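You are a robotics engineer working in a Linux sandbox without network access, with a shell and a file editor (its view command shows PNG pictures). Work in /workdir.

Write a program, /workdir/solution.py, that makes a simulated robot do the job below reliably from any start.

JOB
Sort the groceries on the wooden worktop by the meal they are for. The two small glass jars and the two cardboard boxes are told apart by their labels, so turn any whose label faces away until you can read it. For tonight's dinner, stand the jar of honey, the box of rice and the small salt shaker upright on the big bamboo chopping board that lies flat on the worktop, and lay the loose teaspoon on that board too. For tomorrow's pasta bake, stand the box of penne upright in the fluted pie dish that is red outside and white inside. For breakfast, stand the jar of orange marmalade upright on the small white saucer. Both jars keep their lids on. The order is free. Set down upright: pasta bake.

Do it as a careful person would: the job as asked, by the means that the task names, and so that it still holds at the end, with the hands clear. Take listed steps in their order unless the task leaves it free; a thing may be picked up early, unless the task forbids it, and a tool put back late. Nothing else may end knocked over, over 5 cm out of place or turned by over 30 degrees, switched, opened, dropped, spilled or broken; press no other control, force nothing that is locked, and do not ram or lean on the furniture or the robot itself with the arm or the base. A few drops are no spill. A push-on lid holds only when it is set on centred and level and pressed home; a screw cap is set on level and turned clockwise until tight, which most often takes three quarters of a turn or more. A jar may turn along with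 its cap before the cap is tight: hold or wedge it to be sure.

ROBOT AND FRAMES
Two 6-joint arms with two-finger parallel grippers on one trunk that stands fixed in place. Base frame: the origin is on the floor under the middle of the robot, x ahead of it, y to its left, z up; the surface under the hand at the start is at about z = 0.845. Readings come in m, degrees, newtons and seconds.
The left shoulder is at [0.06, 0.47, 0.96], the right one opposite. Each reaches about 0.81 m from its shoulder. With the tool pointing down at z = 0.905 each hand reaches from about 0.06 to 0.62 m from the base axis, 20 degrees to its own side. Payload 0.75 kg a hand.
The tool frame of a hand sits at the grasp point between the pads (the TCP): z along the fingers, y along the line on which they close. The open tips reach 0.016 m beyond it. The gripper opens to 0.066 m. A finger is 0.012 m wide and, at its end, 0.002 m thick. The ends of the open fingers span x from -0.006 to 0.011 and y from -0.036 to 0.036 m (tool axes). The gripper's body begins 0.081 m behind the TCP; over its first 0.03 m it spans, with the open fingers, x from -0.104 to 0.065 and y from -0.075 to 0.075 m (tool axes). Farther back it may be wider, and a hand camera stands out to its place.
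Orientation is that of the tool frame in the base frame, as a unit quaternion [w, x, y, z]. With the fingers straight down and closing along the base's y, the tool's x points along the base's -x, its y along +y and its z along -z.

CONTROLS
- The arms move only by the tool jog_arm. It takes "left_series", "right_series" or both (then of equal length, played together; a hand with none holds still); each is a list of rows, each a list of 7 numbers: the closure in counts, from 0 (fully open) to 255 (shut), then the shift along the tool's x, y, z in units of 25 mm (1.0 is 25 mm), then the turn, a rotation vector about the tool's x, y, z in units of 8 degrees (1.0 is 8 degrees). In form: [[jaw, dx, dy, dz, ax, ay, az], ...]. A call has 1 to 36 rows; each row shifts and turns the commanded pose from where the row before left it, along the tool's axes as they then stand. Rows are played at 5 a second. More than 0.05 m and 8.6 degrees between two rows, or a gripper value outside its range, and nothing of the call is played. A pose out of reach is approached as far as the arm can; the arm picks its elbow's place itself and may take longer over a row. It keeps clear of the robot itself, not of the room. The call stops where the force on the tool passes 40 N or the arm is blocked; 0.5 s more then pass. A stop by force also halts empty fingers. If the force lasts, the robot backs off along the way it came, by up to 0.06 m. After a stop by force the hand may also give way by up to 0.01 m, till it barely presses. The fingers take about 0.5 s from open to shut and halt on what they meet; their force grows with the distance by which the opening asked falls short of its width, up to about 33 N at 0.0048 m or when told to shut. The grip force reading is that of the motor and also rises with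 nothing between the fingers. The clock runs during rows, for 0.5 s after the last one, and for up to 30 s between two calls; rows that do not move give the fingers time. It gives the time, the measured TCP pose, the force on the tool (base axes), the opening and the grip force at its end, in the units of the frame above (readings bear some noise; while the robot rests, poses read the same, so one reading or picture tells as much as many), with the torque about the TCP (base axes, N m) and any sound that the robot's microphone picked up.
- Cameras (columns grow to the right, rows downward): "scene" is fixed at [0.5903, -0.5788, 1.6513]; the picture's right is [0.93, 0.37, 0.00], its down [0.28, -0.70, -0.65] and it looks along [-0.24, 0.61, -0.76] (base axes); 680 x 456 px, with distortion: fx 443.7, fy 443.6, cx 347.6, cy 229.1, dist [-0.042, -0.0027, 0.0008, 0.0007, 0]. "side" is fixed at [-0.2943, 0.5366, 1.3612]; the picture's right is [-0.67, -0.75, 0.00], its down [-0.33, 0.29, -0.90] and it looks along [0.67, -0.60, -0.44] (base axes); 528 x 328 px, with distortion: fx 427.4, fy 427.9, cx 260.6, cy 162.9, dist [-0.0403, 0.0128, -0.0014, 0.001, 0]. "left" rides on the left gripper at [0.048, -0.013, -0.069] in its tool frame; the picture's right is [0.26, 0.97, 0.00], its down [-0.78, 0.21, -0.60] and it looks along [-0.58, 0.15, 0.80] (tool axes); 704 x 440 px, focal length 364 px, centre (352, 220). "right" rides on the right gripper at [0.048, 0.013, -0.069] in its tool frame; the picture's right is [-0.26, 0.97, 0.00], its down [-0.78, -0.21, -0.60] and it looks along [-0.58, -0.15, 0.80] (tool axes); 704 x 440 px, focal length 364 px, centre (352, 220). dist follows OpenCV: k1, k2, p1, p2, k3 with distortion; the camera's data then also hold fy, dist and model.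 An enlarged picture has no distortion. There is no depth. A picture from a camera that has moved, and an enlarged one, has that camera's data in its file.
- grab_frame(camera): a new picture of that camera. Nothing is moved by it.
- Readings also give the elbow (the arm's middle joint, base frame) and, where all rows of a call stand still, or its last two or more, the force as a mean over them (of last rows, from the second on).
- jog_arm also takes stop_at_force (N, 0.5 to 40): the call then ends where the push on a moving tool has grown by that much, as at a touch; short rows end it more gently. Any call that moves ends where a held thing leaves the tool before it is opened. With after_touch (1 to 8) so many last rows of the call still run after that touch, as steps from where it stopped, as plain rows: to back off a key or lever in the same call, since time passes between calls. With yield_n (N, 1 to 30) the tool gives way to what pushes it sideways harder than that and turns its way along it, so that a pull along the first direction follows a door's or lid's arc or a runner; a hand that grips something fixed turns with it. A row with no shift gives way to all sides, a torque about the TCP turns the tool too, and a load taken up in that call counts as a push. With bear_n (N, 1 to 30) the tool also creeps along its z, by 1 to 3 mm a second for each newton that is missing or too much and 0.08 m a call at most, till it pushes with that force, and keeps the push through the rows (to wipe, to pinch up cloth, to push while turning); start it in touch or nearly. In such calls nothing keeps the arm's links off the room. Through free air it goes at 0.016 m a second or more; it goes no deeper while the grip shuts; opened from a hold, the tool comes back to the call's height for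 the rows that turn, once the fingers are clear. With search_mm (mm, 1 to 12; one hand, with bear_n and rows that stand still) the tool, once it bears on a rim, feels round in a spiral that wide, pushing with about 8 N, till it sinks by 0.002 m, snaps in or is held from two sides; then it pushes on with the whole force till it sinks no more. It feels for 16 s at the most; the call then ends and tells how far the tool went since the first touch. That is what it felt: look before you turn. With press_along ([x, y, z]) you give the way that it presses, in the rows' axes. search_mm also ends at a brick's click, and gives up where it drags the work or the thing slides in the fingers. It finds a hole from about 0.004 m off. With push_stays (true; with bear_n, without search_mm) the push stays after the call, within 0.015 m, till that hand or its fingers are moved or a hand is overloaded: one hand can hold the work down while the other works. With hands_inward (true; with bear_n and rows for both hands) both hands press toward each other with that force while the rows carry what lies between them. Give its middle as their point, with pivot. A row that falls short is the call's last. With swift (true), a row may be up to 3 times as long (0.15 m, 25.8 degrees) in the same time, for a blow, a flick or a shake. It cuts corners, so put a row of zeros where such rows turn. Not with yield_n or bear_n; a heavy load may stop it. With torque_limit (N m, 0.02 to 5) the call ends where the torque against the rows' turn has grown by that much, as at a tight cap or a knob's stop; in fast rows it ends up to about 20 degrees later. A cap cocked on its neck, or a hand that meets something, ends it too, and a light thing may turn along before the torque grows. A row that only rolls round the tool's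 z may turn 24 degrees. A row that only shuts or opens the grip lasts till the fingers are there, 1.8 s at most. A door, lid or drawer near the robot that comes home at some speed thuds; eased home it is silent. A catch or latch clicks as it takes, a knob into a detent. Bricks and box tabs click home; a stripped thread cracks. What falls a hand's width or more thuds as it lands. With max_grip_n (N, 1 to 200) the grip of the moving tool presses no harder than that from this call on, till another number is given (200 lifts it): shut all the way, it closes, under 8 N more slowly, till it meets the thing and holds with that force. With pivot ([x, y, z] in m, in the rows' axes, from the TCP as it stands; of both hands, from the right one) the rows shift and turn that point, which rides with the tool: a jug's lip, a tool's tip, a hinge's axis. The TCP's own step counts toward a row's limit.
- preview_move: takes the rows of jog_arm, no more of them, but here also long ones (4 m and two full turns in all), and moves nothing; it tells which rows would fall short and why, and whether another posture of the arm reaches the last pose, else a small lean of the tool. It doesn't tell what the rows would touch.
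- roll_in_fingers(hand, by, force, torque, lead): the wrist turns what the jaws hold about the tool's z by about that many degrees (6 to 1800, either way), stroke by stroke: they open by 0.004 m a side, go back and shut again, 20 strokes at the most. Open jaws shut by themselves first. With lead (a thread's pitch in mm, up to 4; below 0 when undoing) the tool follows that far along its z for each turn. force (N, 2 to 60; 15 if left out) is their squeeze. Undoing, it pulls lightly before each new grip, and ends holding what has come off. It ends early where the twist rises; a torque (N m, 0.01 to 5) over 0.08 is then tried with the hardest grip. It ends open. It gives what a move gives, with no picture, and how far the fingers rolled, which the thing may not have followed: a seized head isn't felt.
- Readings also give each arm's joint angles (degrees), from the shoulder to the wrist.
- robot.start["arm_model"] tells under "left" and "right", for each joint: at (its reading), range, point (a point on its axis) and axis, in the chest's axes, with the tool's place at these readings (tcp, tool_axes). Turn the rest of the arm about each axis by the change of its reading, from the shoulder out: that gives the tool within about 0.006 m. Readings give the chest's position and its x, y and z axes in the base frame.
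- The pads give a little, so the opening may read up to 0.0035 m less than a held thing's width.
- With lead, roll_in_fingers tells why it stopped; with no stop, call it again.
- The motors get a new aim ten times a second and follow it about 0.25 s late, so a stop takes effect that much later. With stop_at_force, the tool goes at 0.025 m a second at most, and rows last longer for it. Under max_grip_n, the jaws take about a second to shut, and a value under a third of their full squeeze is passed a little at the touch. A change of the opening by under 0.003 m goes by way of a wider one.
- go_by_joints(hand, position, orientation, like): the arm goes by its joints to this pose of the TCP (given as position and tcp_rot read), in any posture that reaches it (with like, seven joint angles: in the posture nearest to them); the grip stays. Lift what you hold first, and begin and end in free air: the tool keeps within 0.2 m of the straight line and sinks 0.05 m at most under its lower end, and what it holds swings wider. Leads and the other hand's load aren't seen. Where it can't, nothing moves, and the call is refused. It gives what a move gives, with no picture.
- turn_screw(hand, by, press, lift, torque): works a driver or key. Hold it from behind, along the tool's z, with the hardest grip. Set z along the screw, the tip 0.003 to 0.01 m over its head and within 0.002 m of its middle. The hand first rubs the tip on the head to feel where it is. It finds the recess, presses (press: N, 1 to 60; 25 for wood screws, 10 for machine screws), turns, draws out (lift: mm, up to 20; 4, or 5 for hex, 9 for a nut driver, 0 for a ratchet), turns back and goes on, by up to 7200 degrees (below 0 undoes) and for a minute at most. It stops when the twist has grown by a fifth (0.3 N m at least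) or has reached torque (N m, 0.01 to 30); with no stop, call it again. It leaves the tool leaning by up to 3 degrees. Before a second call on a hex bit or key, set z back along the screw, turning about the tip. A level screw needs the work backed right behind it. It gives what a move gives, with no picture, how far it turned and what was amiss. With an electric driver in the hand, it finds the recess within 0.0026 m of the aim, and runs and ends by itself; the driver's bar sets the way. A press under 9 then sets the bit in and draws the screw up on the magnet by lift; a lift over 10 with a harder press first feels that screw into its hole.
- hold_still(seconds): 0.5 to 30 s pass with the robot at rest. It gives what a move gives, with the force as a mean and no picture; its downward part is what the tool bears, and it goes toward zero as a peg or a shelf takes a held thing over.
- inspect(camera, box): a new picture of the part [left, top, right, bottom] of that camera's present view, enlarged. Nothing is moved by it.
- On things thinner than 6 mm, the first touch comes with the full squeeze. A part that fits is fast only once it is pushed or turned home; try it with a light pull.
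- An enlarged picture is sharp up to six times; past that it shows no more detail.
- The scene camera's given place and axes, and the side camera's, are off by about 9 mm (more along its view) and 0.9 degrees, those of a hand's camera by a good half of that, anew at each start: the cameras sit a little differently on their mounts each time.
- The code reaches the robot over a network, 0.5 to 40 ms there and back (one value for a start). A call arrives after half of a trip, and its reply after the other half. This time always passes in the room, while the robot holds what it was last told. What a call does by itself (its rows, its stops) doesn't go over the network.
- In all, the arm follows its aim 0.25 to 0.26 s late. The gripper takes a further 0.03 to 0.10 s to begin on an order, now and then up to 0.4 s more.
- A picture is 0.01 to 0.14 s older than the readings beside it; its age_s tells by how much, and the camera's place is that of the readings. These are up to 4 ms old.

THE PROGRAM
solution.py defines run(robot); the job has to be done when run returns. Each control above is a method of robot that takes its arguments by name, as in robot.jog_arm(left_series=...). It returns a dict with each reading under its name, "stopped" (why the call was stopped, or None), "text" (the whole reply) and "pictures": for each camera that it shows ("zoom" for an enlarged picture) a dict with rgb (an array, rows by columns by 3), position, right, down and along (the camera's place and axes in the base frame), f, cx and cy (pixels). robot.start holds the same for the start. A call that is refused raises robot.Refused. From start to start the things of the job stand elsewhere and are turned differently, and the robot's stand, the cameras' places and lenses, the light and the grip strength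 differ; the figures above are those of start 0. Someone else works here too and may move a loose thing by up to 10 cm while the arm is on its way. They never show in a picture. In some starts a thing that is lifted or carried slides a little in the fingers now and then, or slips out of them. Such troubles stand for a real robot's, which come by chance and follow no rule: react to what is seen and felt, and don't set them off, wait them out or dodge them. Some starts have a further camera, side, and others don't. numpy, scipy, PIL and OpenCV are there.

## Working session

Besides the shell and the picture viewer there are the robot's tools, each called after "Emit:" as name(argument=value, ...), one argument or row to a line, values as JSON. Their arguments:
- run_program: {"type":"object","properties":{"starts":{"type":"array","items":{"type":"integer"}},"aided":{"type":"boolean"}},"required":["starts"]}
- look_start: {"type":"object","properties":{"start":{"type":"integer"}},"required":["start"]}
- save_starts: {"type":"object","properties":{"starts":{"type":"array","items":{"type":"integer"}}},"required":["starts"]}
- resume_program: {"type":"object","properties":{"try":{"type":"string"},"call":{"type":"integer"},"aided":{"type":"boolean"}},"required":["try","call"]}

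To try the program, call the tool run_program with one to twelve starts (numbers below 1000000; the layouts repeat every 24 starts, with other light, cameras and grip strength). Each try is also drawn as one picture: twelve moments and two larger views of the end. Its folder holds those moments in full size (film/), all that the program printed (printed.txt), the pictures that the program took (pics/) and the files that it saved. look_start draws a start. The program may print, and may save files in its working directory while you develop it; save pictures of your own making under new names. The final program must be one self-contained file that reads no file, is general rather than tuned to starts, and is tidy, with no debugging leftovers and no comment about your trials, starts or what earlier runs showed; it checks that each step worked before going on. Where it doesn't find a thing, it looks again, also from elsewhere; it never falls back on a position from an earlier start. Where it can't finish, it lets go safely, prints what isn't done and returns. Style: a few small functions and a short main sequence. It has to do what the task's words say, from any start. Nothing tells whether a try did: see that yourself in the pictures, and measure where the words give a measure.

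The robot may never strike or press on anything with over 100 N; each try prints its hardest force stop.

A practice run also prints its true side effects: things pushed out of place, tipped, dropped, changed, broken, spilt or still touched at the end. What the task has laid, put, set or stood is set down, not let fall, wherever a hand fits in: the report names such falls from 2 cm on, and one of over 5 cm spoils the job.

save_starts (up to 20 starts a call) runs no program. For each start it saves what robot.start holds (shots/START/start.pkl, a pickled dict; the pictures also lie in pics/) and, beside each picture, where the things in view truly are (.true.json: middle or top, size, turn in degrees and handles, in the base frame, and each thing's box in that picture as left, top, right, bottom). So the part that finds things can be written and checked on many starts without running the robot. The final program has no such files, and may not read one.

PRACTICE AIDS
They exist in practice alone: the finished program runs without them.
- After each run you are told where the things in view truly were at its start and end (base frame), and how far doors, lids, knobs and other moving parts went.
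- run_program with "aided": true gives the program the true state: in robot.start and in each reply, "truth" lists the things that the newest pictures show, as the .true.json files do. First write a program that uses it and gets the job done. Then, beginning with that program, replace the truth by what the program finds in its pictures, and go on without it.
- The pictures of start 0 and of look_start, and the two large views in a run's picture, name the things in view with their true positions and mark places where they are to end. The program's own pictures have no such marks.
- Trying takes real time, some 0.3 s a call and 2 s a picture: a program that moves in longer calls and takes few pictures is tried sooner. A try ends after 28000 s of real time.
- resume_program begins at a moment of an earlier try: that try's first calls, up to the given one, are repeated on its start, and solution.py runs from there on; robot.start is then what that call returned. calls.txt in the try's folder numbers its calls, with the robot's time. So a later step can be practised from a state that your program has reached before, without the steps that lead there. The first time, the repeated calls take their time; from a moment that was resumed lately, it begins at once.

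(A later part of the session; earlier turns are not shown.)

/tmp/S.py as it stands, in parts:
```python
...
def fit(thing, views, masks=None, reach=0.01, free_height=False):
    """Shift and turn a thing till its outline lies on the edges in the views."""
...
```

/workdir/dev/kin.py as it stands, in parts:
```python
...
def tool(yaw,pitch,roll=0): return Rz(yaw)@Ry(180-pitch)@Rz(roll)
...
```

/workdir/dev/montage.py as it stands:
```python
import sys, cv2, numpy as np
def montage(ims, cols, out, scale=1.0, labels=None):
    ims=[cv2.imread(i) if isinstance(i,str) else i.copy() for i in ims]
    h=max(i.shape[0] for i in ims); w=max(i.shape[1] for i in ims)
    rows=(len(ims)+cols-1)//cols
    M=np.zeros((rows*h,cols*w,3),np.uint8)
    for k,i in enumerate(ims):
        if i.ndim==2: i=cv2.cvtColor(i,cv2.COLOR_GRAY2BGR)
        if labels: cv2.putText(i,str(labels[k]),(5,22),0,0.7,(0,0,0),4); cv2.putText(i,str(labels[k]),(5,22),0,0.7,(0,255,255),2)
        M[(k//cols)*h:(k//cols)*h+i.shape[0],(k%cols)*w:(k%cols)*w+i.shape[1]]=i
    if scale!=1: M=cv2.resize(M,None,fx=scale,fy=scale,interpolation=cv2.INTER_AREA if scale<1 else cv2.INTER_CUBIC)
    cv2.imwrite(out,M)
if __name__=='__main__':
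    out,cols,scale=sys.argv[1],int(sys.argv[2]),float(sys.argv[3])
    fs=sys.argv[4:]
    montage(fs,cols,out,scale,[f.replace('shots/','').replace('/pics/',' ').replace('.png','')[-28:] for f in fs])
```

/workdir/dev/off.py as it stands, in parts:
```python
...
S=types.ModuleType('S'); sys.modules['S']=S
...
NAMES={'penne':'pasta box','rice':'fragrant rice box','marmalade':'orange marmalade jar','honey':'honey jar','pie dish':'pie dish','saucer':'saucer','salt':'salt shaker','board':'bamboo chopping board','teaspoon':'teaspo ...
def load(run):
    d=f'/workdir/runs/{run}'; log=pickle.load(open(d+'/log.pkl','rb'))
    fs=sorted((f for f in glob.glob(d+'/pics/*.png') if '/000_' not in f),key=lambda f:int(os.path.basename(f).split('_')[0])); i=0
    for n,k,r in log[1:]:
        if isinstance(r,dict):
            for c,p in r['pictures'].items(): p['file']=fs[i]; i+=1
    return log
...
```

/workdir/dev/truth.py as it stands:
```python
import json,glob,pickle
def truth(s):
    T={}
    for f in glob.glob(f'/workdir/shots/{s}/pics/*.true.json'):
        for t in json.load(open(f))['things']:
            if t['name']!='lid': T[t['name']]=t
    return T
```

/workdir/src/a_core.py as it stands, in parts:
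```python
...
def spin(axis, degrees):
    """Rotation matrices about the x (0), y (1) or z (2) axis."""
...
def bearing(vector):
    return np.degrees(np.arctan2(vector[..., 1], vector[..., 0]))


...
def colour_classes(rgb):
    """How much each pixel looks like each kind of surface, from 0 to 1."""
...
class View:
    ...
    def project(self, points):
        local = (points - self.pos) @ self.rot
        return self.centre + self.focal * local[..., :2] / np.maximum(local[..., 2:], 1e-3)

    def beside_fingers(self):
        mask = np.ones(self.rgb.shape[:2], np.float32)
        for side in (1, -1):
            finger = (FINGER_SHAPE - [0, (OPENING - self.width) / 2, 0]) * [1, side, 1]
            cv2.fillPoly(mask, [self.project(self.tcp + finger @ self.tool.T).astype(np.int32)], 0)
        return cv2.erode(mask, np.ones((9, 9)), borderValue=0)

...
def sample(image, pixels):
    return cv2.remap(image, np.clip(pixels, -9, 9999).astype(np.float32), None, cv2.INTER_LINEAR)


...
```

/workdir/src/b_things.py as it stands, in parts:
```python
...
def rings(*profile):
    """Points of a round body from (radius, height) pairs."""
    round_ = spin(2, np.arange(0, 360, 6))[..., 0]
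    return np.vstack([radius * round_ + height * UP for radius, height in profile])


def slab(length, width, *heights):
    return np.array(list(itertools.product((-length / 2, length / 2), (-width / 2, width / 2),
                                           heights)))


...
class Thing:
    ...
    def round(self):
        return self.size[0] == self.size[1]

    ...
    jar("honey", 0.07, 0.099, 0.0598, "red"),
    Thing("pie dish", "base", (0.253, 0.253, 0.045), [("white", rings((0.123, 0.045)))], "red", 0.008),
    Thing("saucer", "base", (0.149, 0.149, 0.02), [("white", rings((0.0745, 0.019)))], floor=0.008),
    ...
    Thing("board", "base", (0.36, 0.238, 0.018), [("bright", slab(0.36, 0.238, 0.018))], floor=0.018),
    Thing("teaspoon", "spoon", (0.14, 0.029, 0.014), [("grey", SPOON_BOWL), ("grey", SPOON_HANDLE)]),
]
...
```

View /workdir/view/a.jpg

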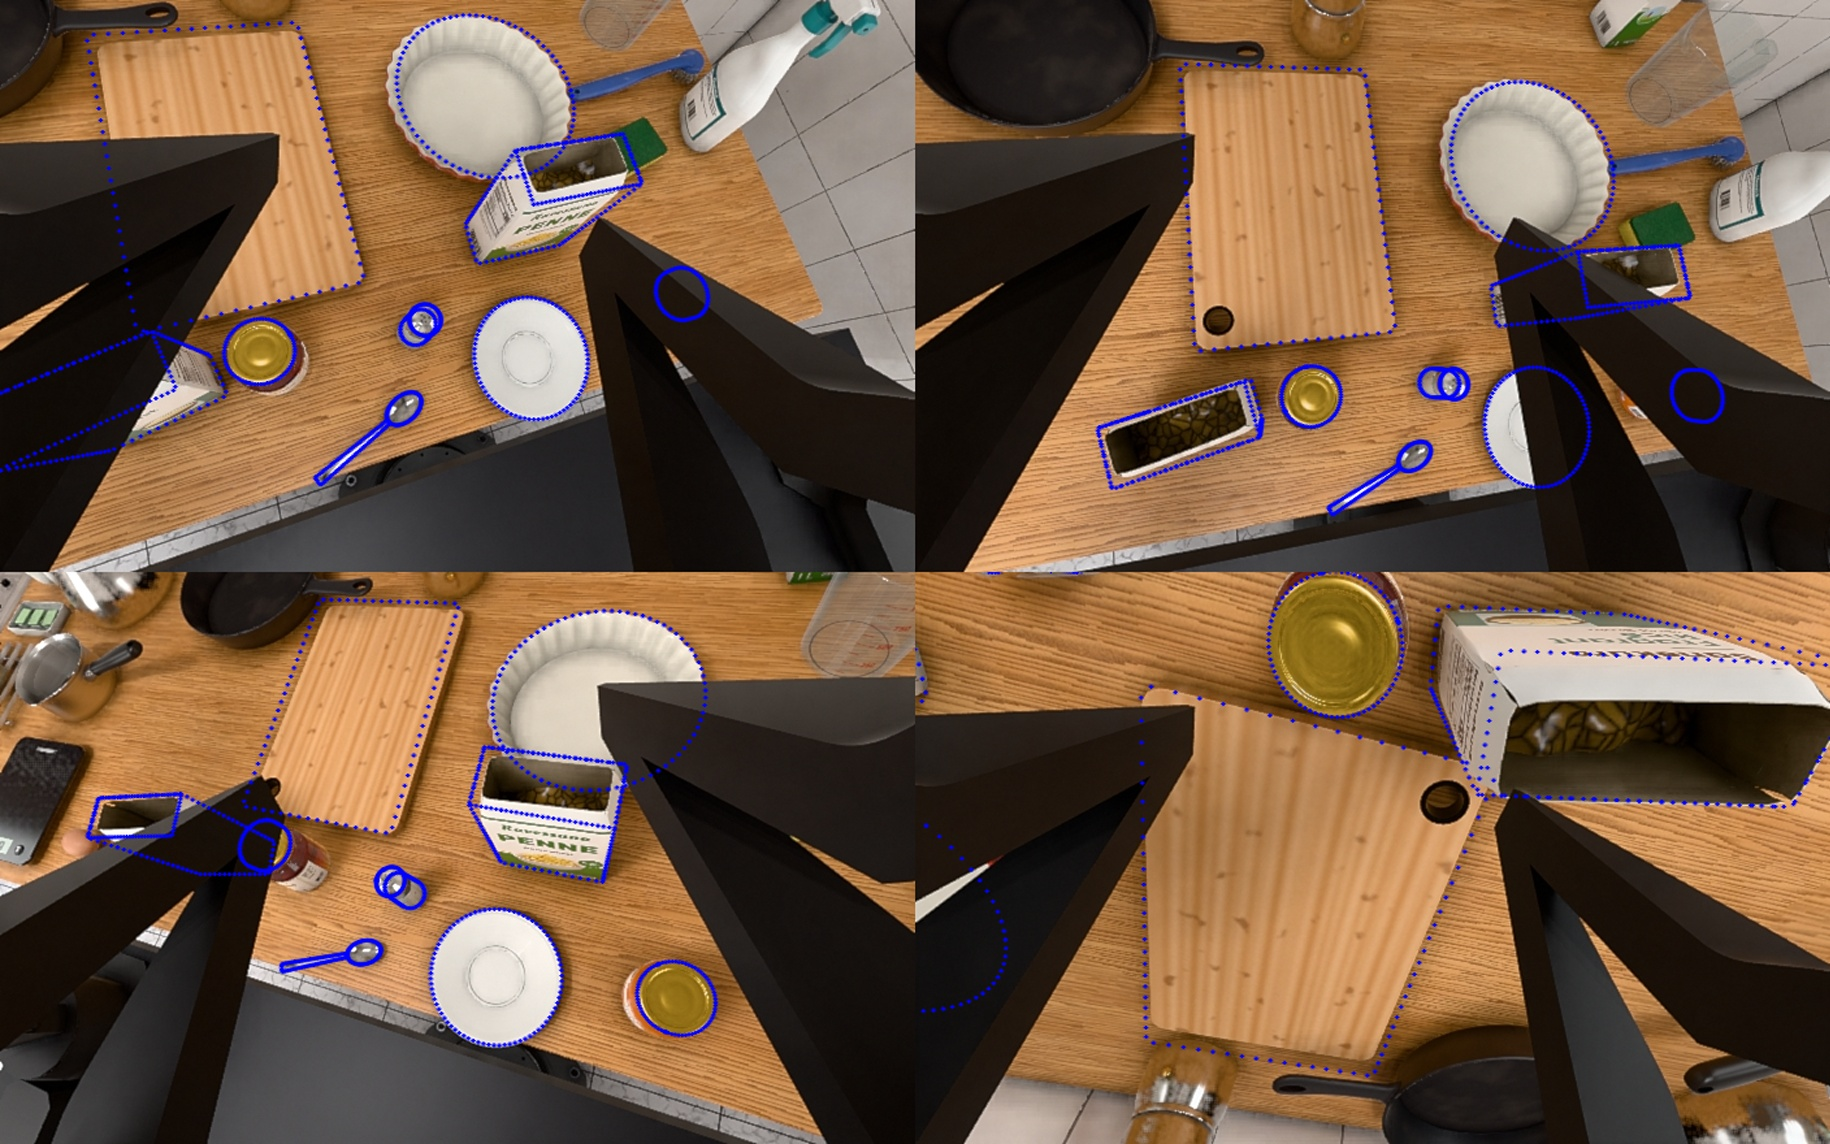

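```bash
cd /workdir/dev; cat > big.py <<'E'
from off import *
MAP={0:(0.2,2.5,.2,.4),1:(5.1,4.8,.5,-.1),6:(-1.2,2,.4,1.5),14:(-2.4,7.2,.4,1.4)}
def bigviews(s):
    V=pickle.load(open(f'/workdir/dev/sol_004_start{s}.pkl','rb')); Mo=pickle.load(open(f'/workdir/dev/mount_004_start{s}.pkl','rb')); out=[]; m=MAP[s]; c=np.array([.4,0,.845])
    for v in V:
        w=object.__new__(S.View); p=v['c']; w.rgb=p['rgb']; w.focal=p['f']; w.centre=np.array([p['cx'],p['cy']])-.5; w.width=S.OPENING; w.cam=v['cam']
        w.pos=c+S.spin(2,m[2])@(v['P']-c)*(1+m[3]/100)+[m[0]/1e3,m[1]/1e3,0]; w.rot=S.spin(2,m[2])@v['RR']
        if v['cam'] in Mo: e=Mo[v['cam']]; w.tool=w.rot@e[1].T; w.tcp=w.pos-w.tool@e[0]; w.clear=w.beside_fingers()
        else: w.clear=np.ones(w.rgb.shape[:2],np.float32)
        out.append(w)
    return out
E
cat > t2.py <<'E'
from big import *
ims=[]
VV={s:bigviews(s) for s in (0,1)}
def elev(s,name,ang,off,W,H,res):
    t=truth(s)[NAMES[name]]; c=np.r_[t['centre'][:2],.845]; best=None
    for v in VV[s]:
        d=v.pos-c-[0,0,H/2]
        for a in ([t['yaw']+ang,t['yaw']+ang+180] if ang is not None else [S.bearing(d)]):
            n=S.spin(2,a)[:,0]; u=S.spin(2,a)[:,1]
            P=c+n*off+np.arange(-W,W,res)[None,:,None]*u+np.arange(H,-.01,-res)[:,None,None]*S.UP
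            px=v.project(P); q=S.sample(v.clear,px).mean()**8*max(d@n/np.linalg.norm(d),0)**3*(v.focal/np.linalg.norm(d))**.5
            if best is None or q>best[0]: best=(q,S.sample(v.rgb,px)[...,::-1].copy())
    im=best[1]
    for z in np.arange(0,H,.01): cv2.line(im,(0,int((H-z)/res)),(8+8*(round(z*100)%5==0),int((H-z)/res)),(255,0,0))
    for x in np.arange(-round(W,2),W,.01): cv2.line(im,(int((x+W)/res),0),(int((x+W)/res),8+8*(round(x*100)%5==0)),(255,0,0))
    return im
a=np.hstack([elev(0,'penne',90,.028,.075,.2,.0005),elev(1,'penne',0,.061,.04,.2,.0005),elev(0,'penne',0,.061,.04,.2,.0005),elev(0,'rice',90,.024,.075,.2,.0005),elev(1,'rice',0,.0575,.04,.2,.0005),elev(0,'honey',None,0,.045,.116,.0003)[:420],elev(0,'marmalade',None,0,.045,.116,.0003)[:420],elev(0,'salt',None,0,.03,.116,.0003)[:420]][k][:420] for k in range(8)) if 0 else None
L=[elev(0,'penne',90,.028,.075,.2,.0005),elev(1,'penne',0,.061,.04,.2,.0005),elev(0,'penne',0,.061,.04,.2,.0005),elev(0,'rice',90,.024,.075,.2,.0005),elev(1,'rice',0,.0575,.04,.2,.0005),elev(0,'honey',None,0,.045,.116,.0003),elev(0,'marmalade',None,0,.045,.116,.0003),elev(0,'salt',None,0,.03,.116,.0003)]
cv2.imwrite('/workdir/view/a.jpg',np.hstack([l[:419] for l in L]))
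E
python3 t2.py
```

```text
(no output)
```

View /workdir/view/a.jpg

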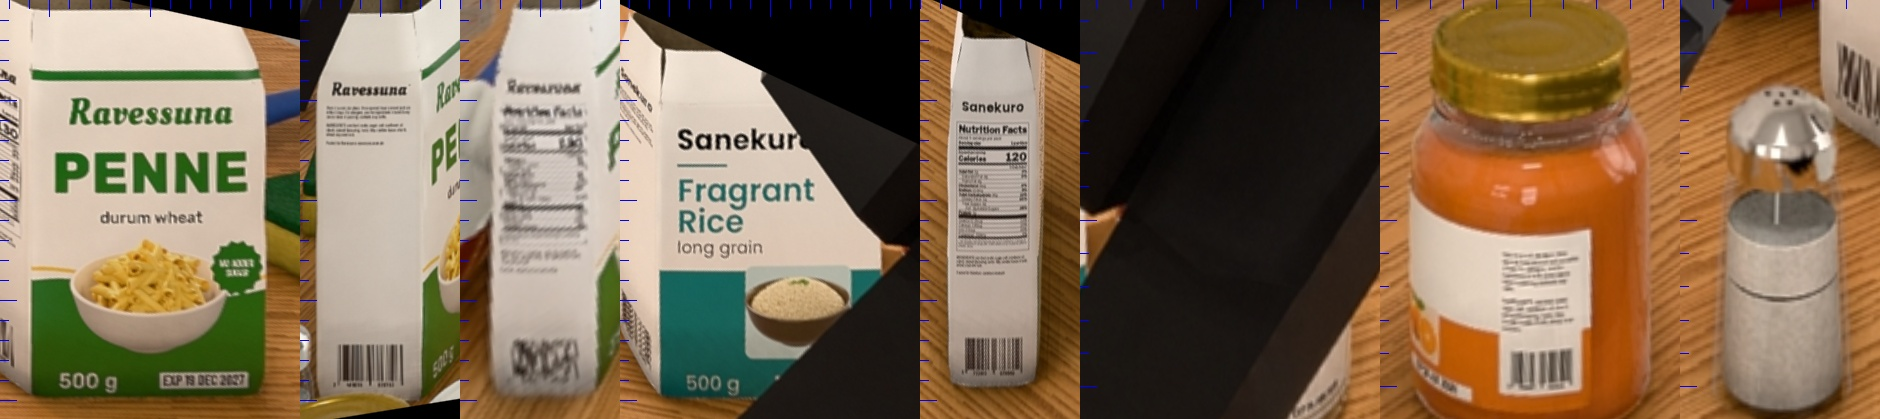

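```bash
cd /workdir/dev; cat > t3.py <<'E'
from big import *
ims=[]
for s in (0,1):
    V=[v for v in bigviews(s) if v.cam in S.SIDE][::2]; T=truth(s)
    for v in V: v.classes={k:c for k,c in S.colour_classes(v.rgb).items() if k in('dark','card','gold','white','grey','bright')}
    def tune(name,make,x,st):
        k=[k for k in S.KINDS if k.name==name][0]; t=T[NAMES[name]]; th=S.replace(k,pos=np.r_[t['centre'][:2],.845],yaw=t['yaw']); x=np.array(x,float)
        def sc(x):
            f=S.fit(S.replace(th,parts=make(*(x/1e3))),V,reach=.006); return f.match,f
        best,f=sc(x)
        for h in st:
            for i in range(len(x)):
                for sg in (1,-1):
                    while True:
                        y=x.copy(); y[i]+=sg*h; b,g=sc(y)
                        if b<=best: break
                        best,f,x=b,g,y
        print(s,name,x,round(best,2),((f.pos-th.pos)*1e3).round(1),round(f.yaw-th.yaw,1))
    for n,a,b in (('penne',[108,42,190],[118,52,165]),('rice',[104,36,170],[112,45,148])):
        tune(n,lambda l,w,h:[('dark',S.slab(l,w,h))],a,[2,1]); tune(n,lambda l,w,h:[('card',S.slab(l,w,0.002,h))],b,[2,1])
    tune('pie dish',lambda r,h:[('white',S.rings((r,h)))],[125,45],[1])
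    tune('saucer',lambda r,h:[('white',S.rings((r,h)))],[74.5,19],[.5])
    tune('salt',lambda r,h,r2,h2:[('grey',S.rings((r,h),(r2,h2)))],[18,4,16,52],[1])
    tune('salt',lambda r,h,r2:[('grey',S.rings((r,h),(r2,.084),(.004,.088)))],[17,75,13],[1])
    tune('teaspoon',lambda a,b,c,d,e:[('grey',S.SPOON_BOWL+[0,0,e-.009]),('grey',np.array([[-.07,-a,b],[-.07,a,b],[.025,-c,d],[.025,c,d]]))],[5,4,2.5,10,9],[1])
for s in (0,1,6,14):
    V=bigviews(s); T=truth(s)
    for n in ('honey','marmalade'):
        t=T[NAMES[n]]; c=np.r_[t['centre'][:2],.845]; N=S.spin(2,t['yaw']-90+np.arange(-180,180,.8))[...,0]; P=c+N[None]*t['size'][0]/2+np.arange(.08,0,-.0005)[:,None,None]*S.UP
        Q=[];I=[]
        for v in V:
            d=v.pos-P; r=np.linalg.norm(d,axis=-1); im=S.sample(v.rgb,v.project(P)); Q.append(S.sample(v.clear,v.project(P))*((d*N).sum(-1)/r).clip(0)**2*v.focal/r*(im.max(2).mean()>60)); I.append(im)
        im=np.take_along_axis(np.array(I),np.argmax(Q,0)[None,...,None],0)[0][...,::-1].copy()
        for z in range(0,160,20): cv2.line(im,(0,z),(8,z),(255,0,0))
        for a in range(0,360,30): cv2.line(im,(int(a/.8),0),(int(a/.8),8),(255,0,0))
        ims.append(im)
montage(ims,4,'/workdir/view/a.jpg')
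E
python3 t3.py
```

```text
0 penne [105.  40. 192.] 0.66 [-0.1  1.   0. ] 0.5
0 penne [119.  52. 173.] 0.4 [-0.4  0.3  0. ] 0.7
0 rice [103.  34. 172.] 0.72 [-1.2  0.   0. ] 0.6
0 rice [112.  45. 152.] 0.44 [-1.2  0.   0. ] 0.3
0 pie dish [126.  46.] 0.65 [0. 0. 0.] 0.0
0 saucer [75.5 20. ] 0.84 [-0.7  0.   0. ] 0.0
0 salt [20. 10. 16. 50.] 0.53 [-0.7  0.   0. ] 0.0
0 salt [15. 78. 13.] 0.65 [-1.2 -0.4  0. ] 0.0
0 teaspoon [ 5.   1.   2.5 12.  10. ] 0.75 [-1.   0.7  0. ] 0.2
1 penne [105.  40. 193.] 0.65 [3.7 3.8 0. ] 0.0
1 penne [119.  52. 169.] 0.43 [4.5 5.  0. ] 0.3
1 rice [103.  34. 173.] 0.75 [1.2 6.6 0. ] 0.7
1 rice [111.  45. 155.] 0.54 [0.4 6.4 0. ] 1.0
1 pie dish [127.  46.] 0.69 [6. 6. 0.] 0.0
1 saucer [76. 20.] 0.88 [3.  4.5 0. ] 0.0
1 salt [20.  9. 17. 45.] 0.51 [3.4 5.5 0. ] 0.0
1 salt [15. 77. 13.] 0.62 [2.6 4.8 0. ] 0.0
1 teaspoon [ 5.   3.   2.5 13.  10. ] 0.75 [1.5 4.5 0. ] 0.6
```

View /workdir/view/a.jpg

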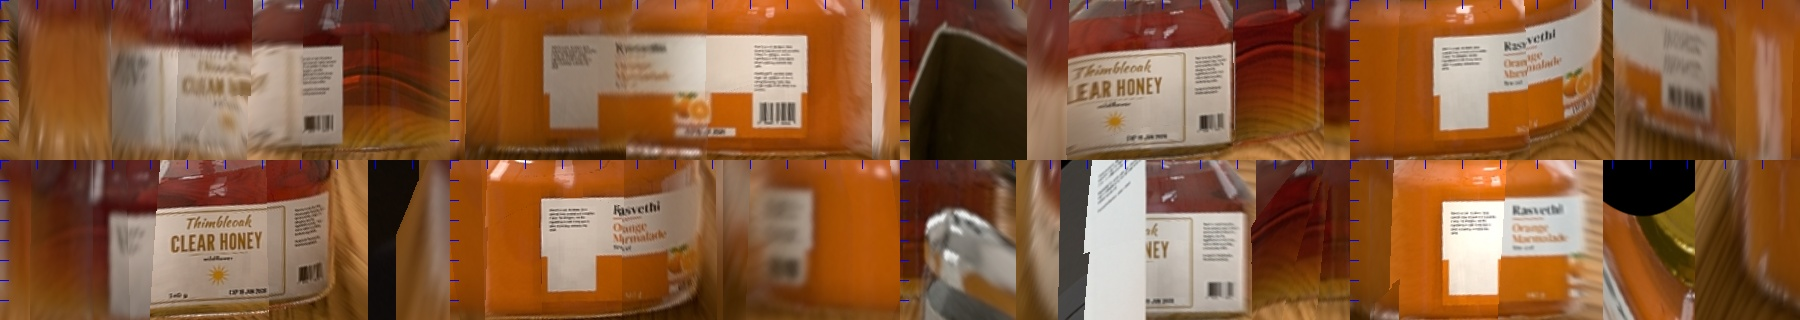

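```bash
cd /workdir/dev; cat > t4.py <<'E'
from off import *
X=[];Y=[];D=[]
for run in ('004_start0','004_start1','004_start6','004_start14'):
    log=pickle.load(open(f'/workdir/runs/{run}/log.pkl','rb'))
    for h in S.SIDE:
        prev=None
        for n,k,r in log:
            if n=='go_by_joints' and k['hand']==h:
                j=np.delete(r[h+'_joint angles'],2); c=np.delete(k['like'],2)
                if prev is not None: X.append(j);Y.append(j-c);D.append(c-prev)
                prev=j
X,Y,D=map(np.array,(X,Y,D))
re=np.sin(np.radians(X[:,1]+11.2)); rf=np.sin(np.radians(X[:,1]+X[:,2])); rt=np.sin(np.radians(X[:,1]+X[:,2]+X[:,4]))
for i in range(6):
    ok=abs(D[:,i])>4; A=np.c_[np.ones(len(X)),np.sign(D[:,i]),re,rf,rt,np.sign(D[:,i])*re][ok]; c=np.linalg.lstsq(A,Y[ok,i],rcond=None)[0]; print(i,c,(A@c-Y[ok,i]).std().round(3))
E
python3 t4.py
```

```text
0 [ 0.082 -0.237 -0.042 -0.092  0.065  0.016] 0.105
1 [-0.454 -0.877  1.038  1.318  0.052 -0.493] 0.136
2 [ 0.773 -0.569  0.006 -0.504  0.119  0.134] 0.205
3 [ 0.37  -0.319 -0.064 -0.368  0.169 -0.037] 0.187
4 [-0.438 -0.303 -0.105  0.54   0.233  0.061] 0.18
5 [-0.179 -0.277 -0.06   0.173  0.01   0.005] 0.153
```

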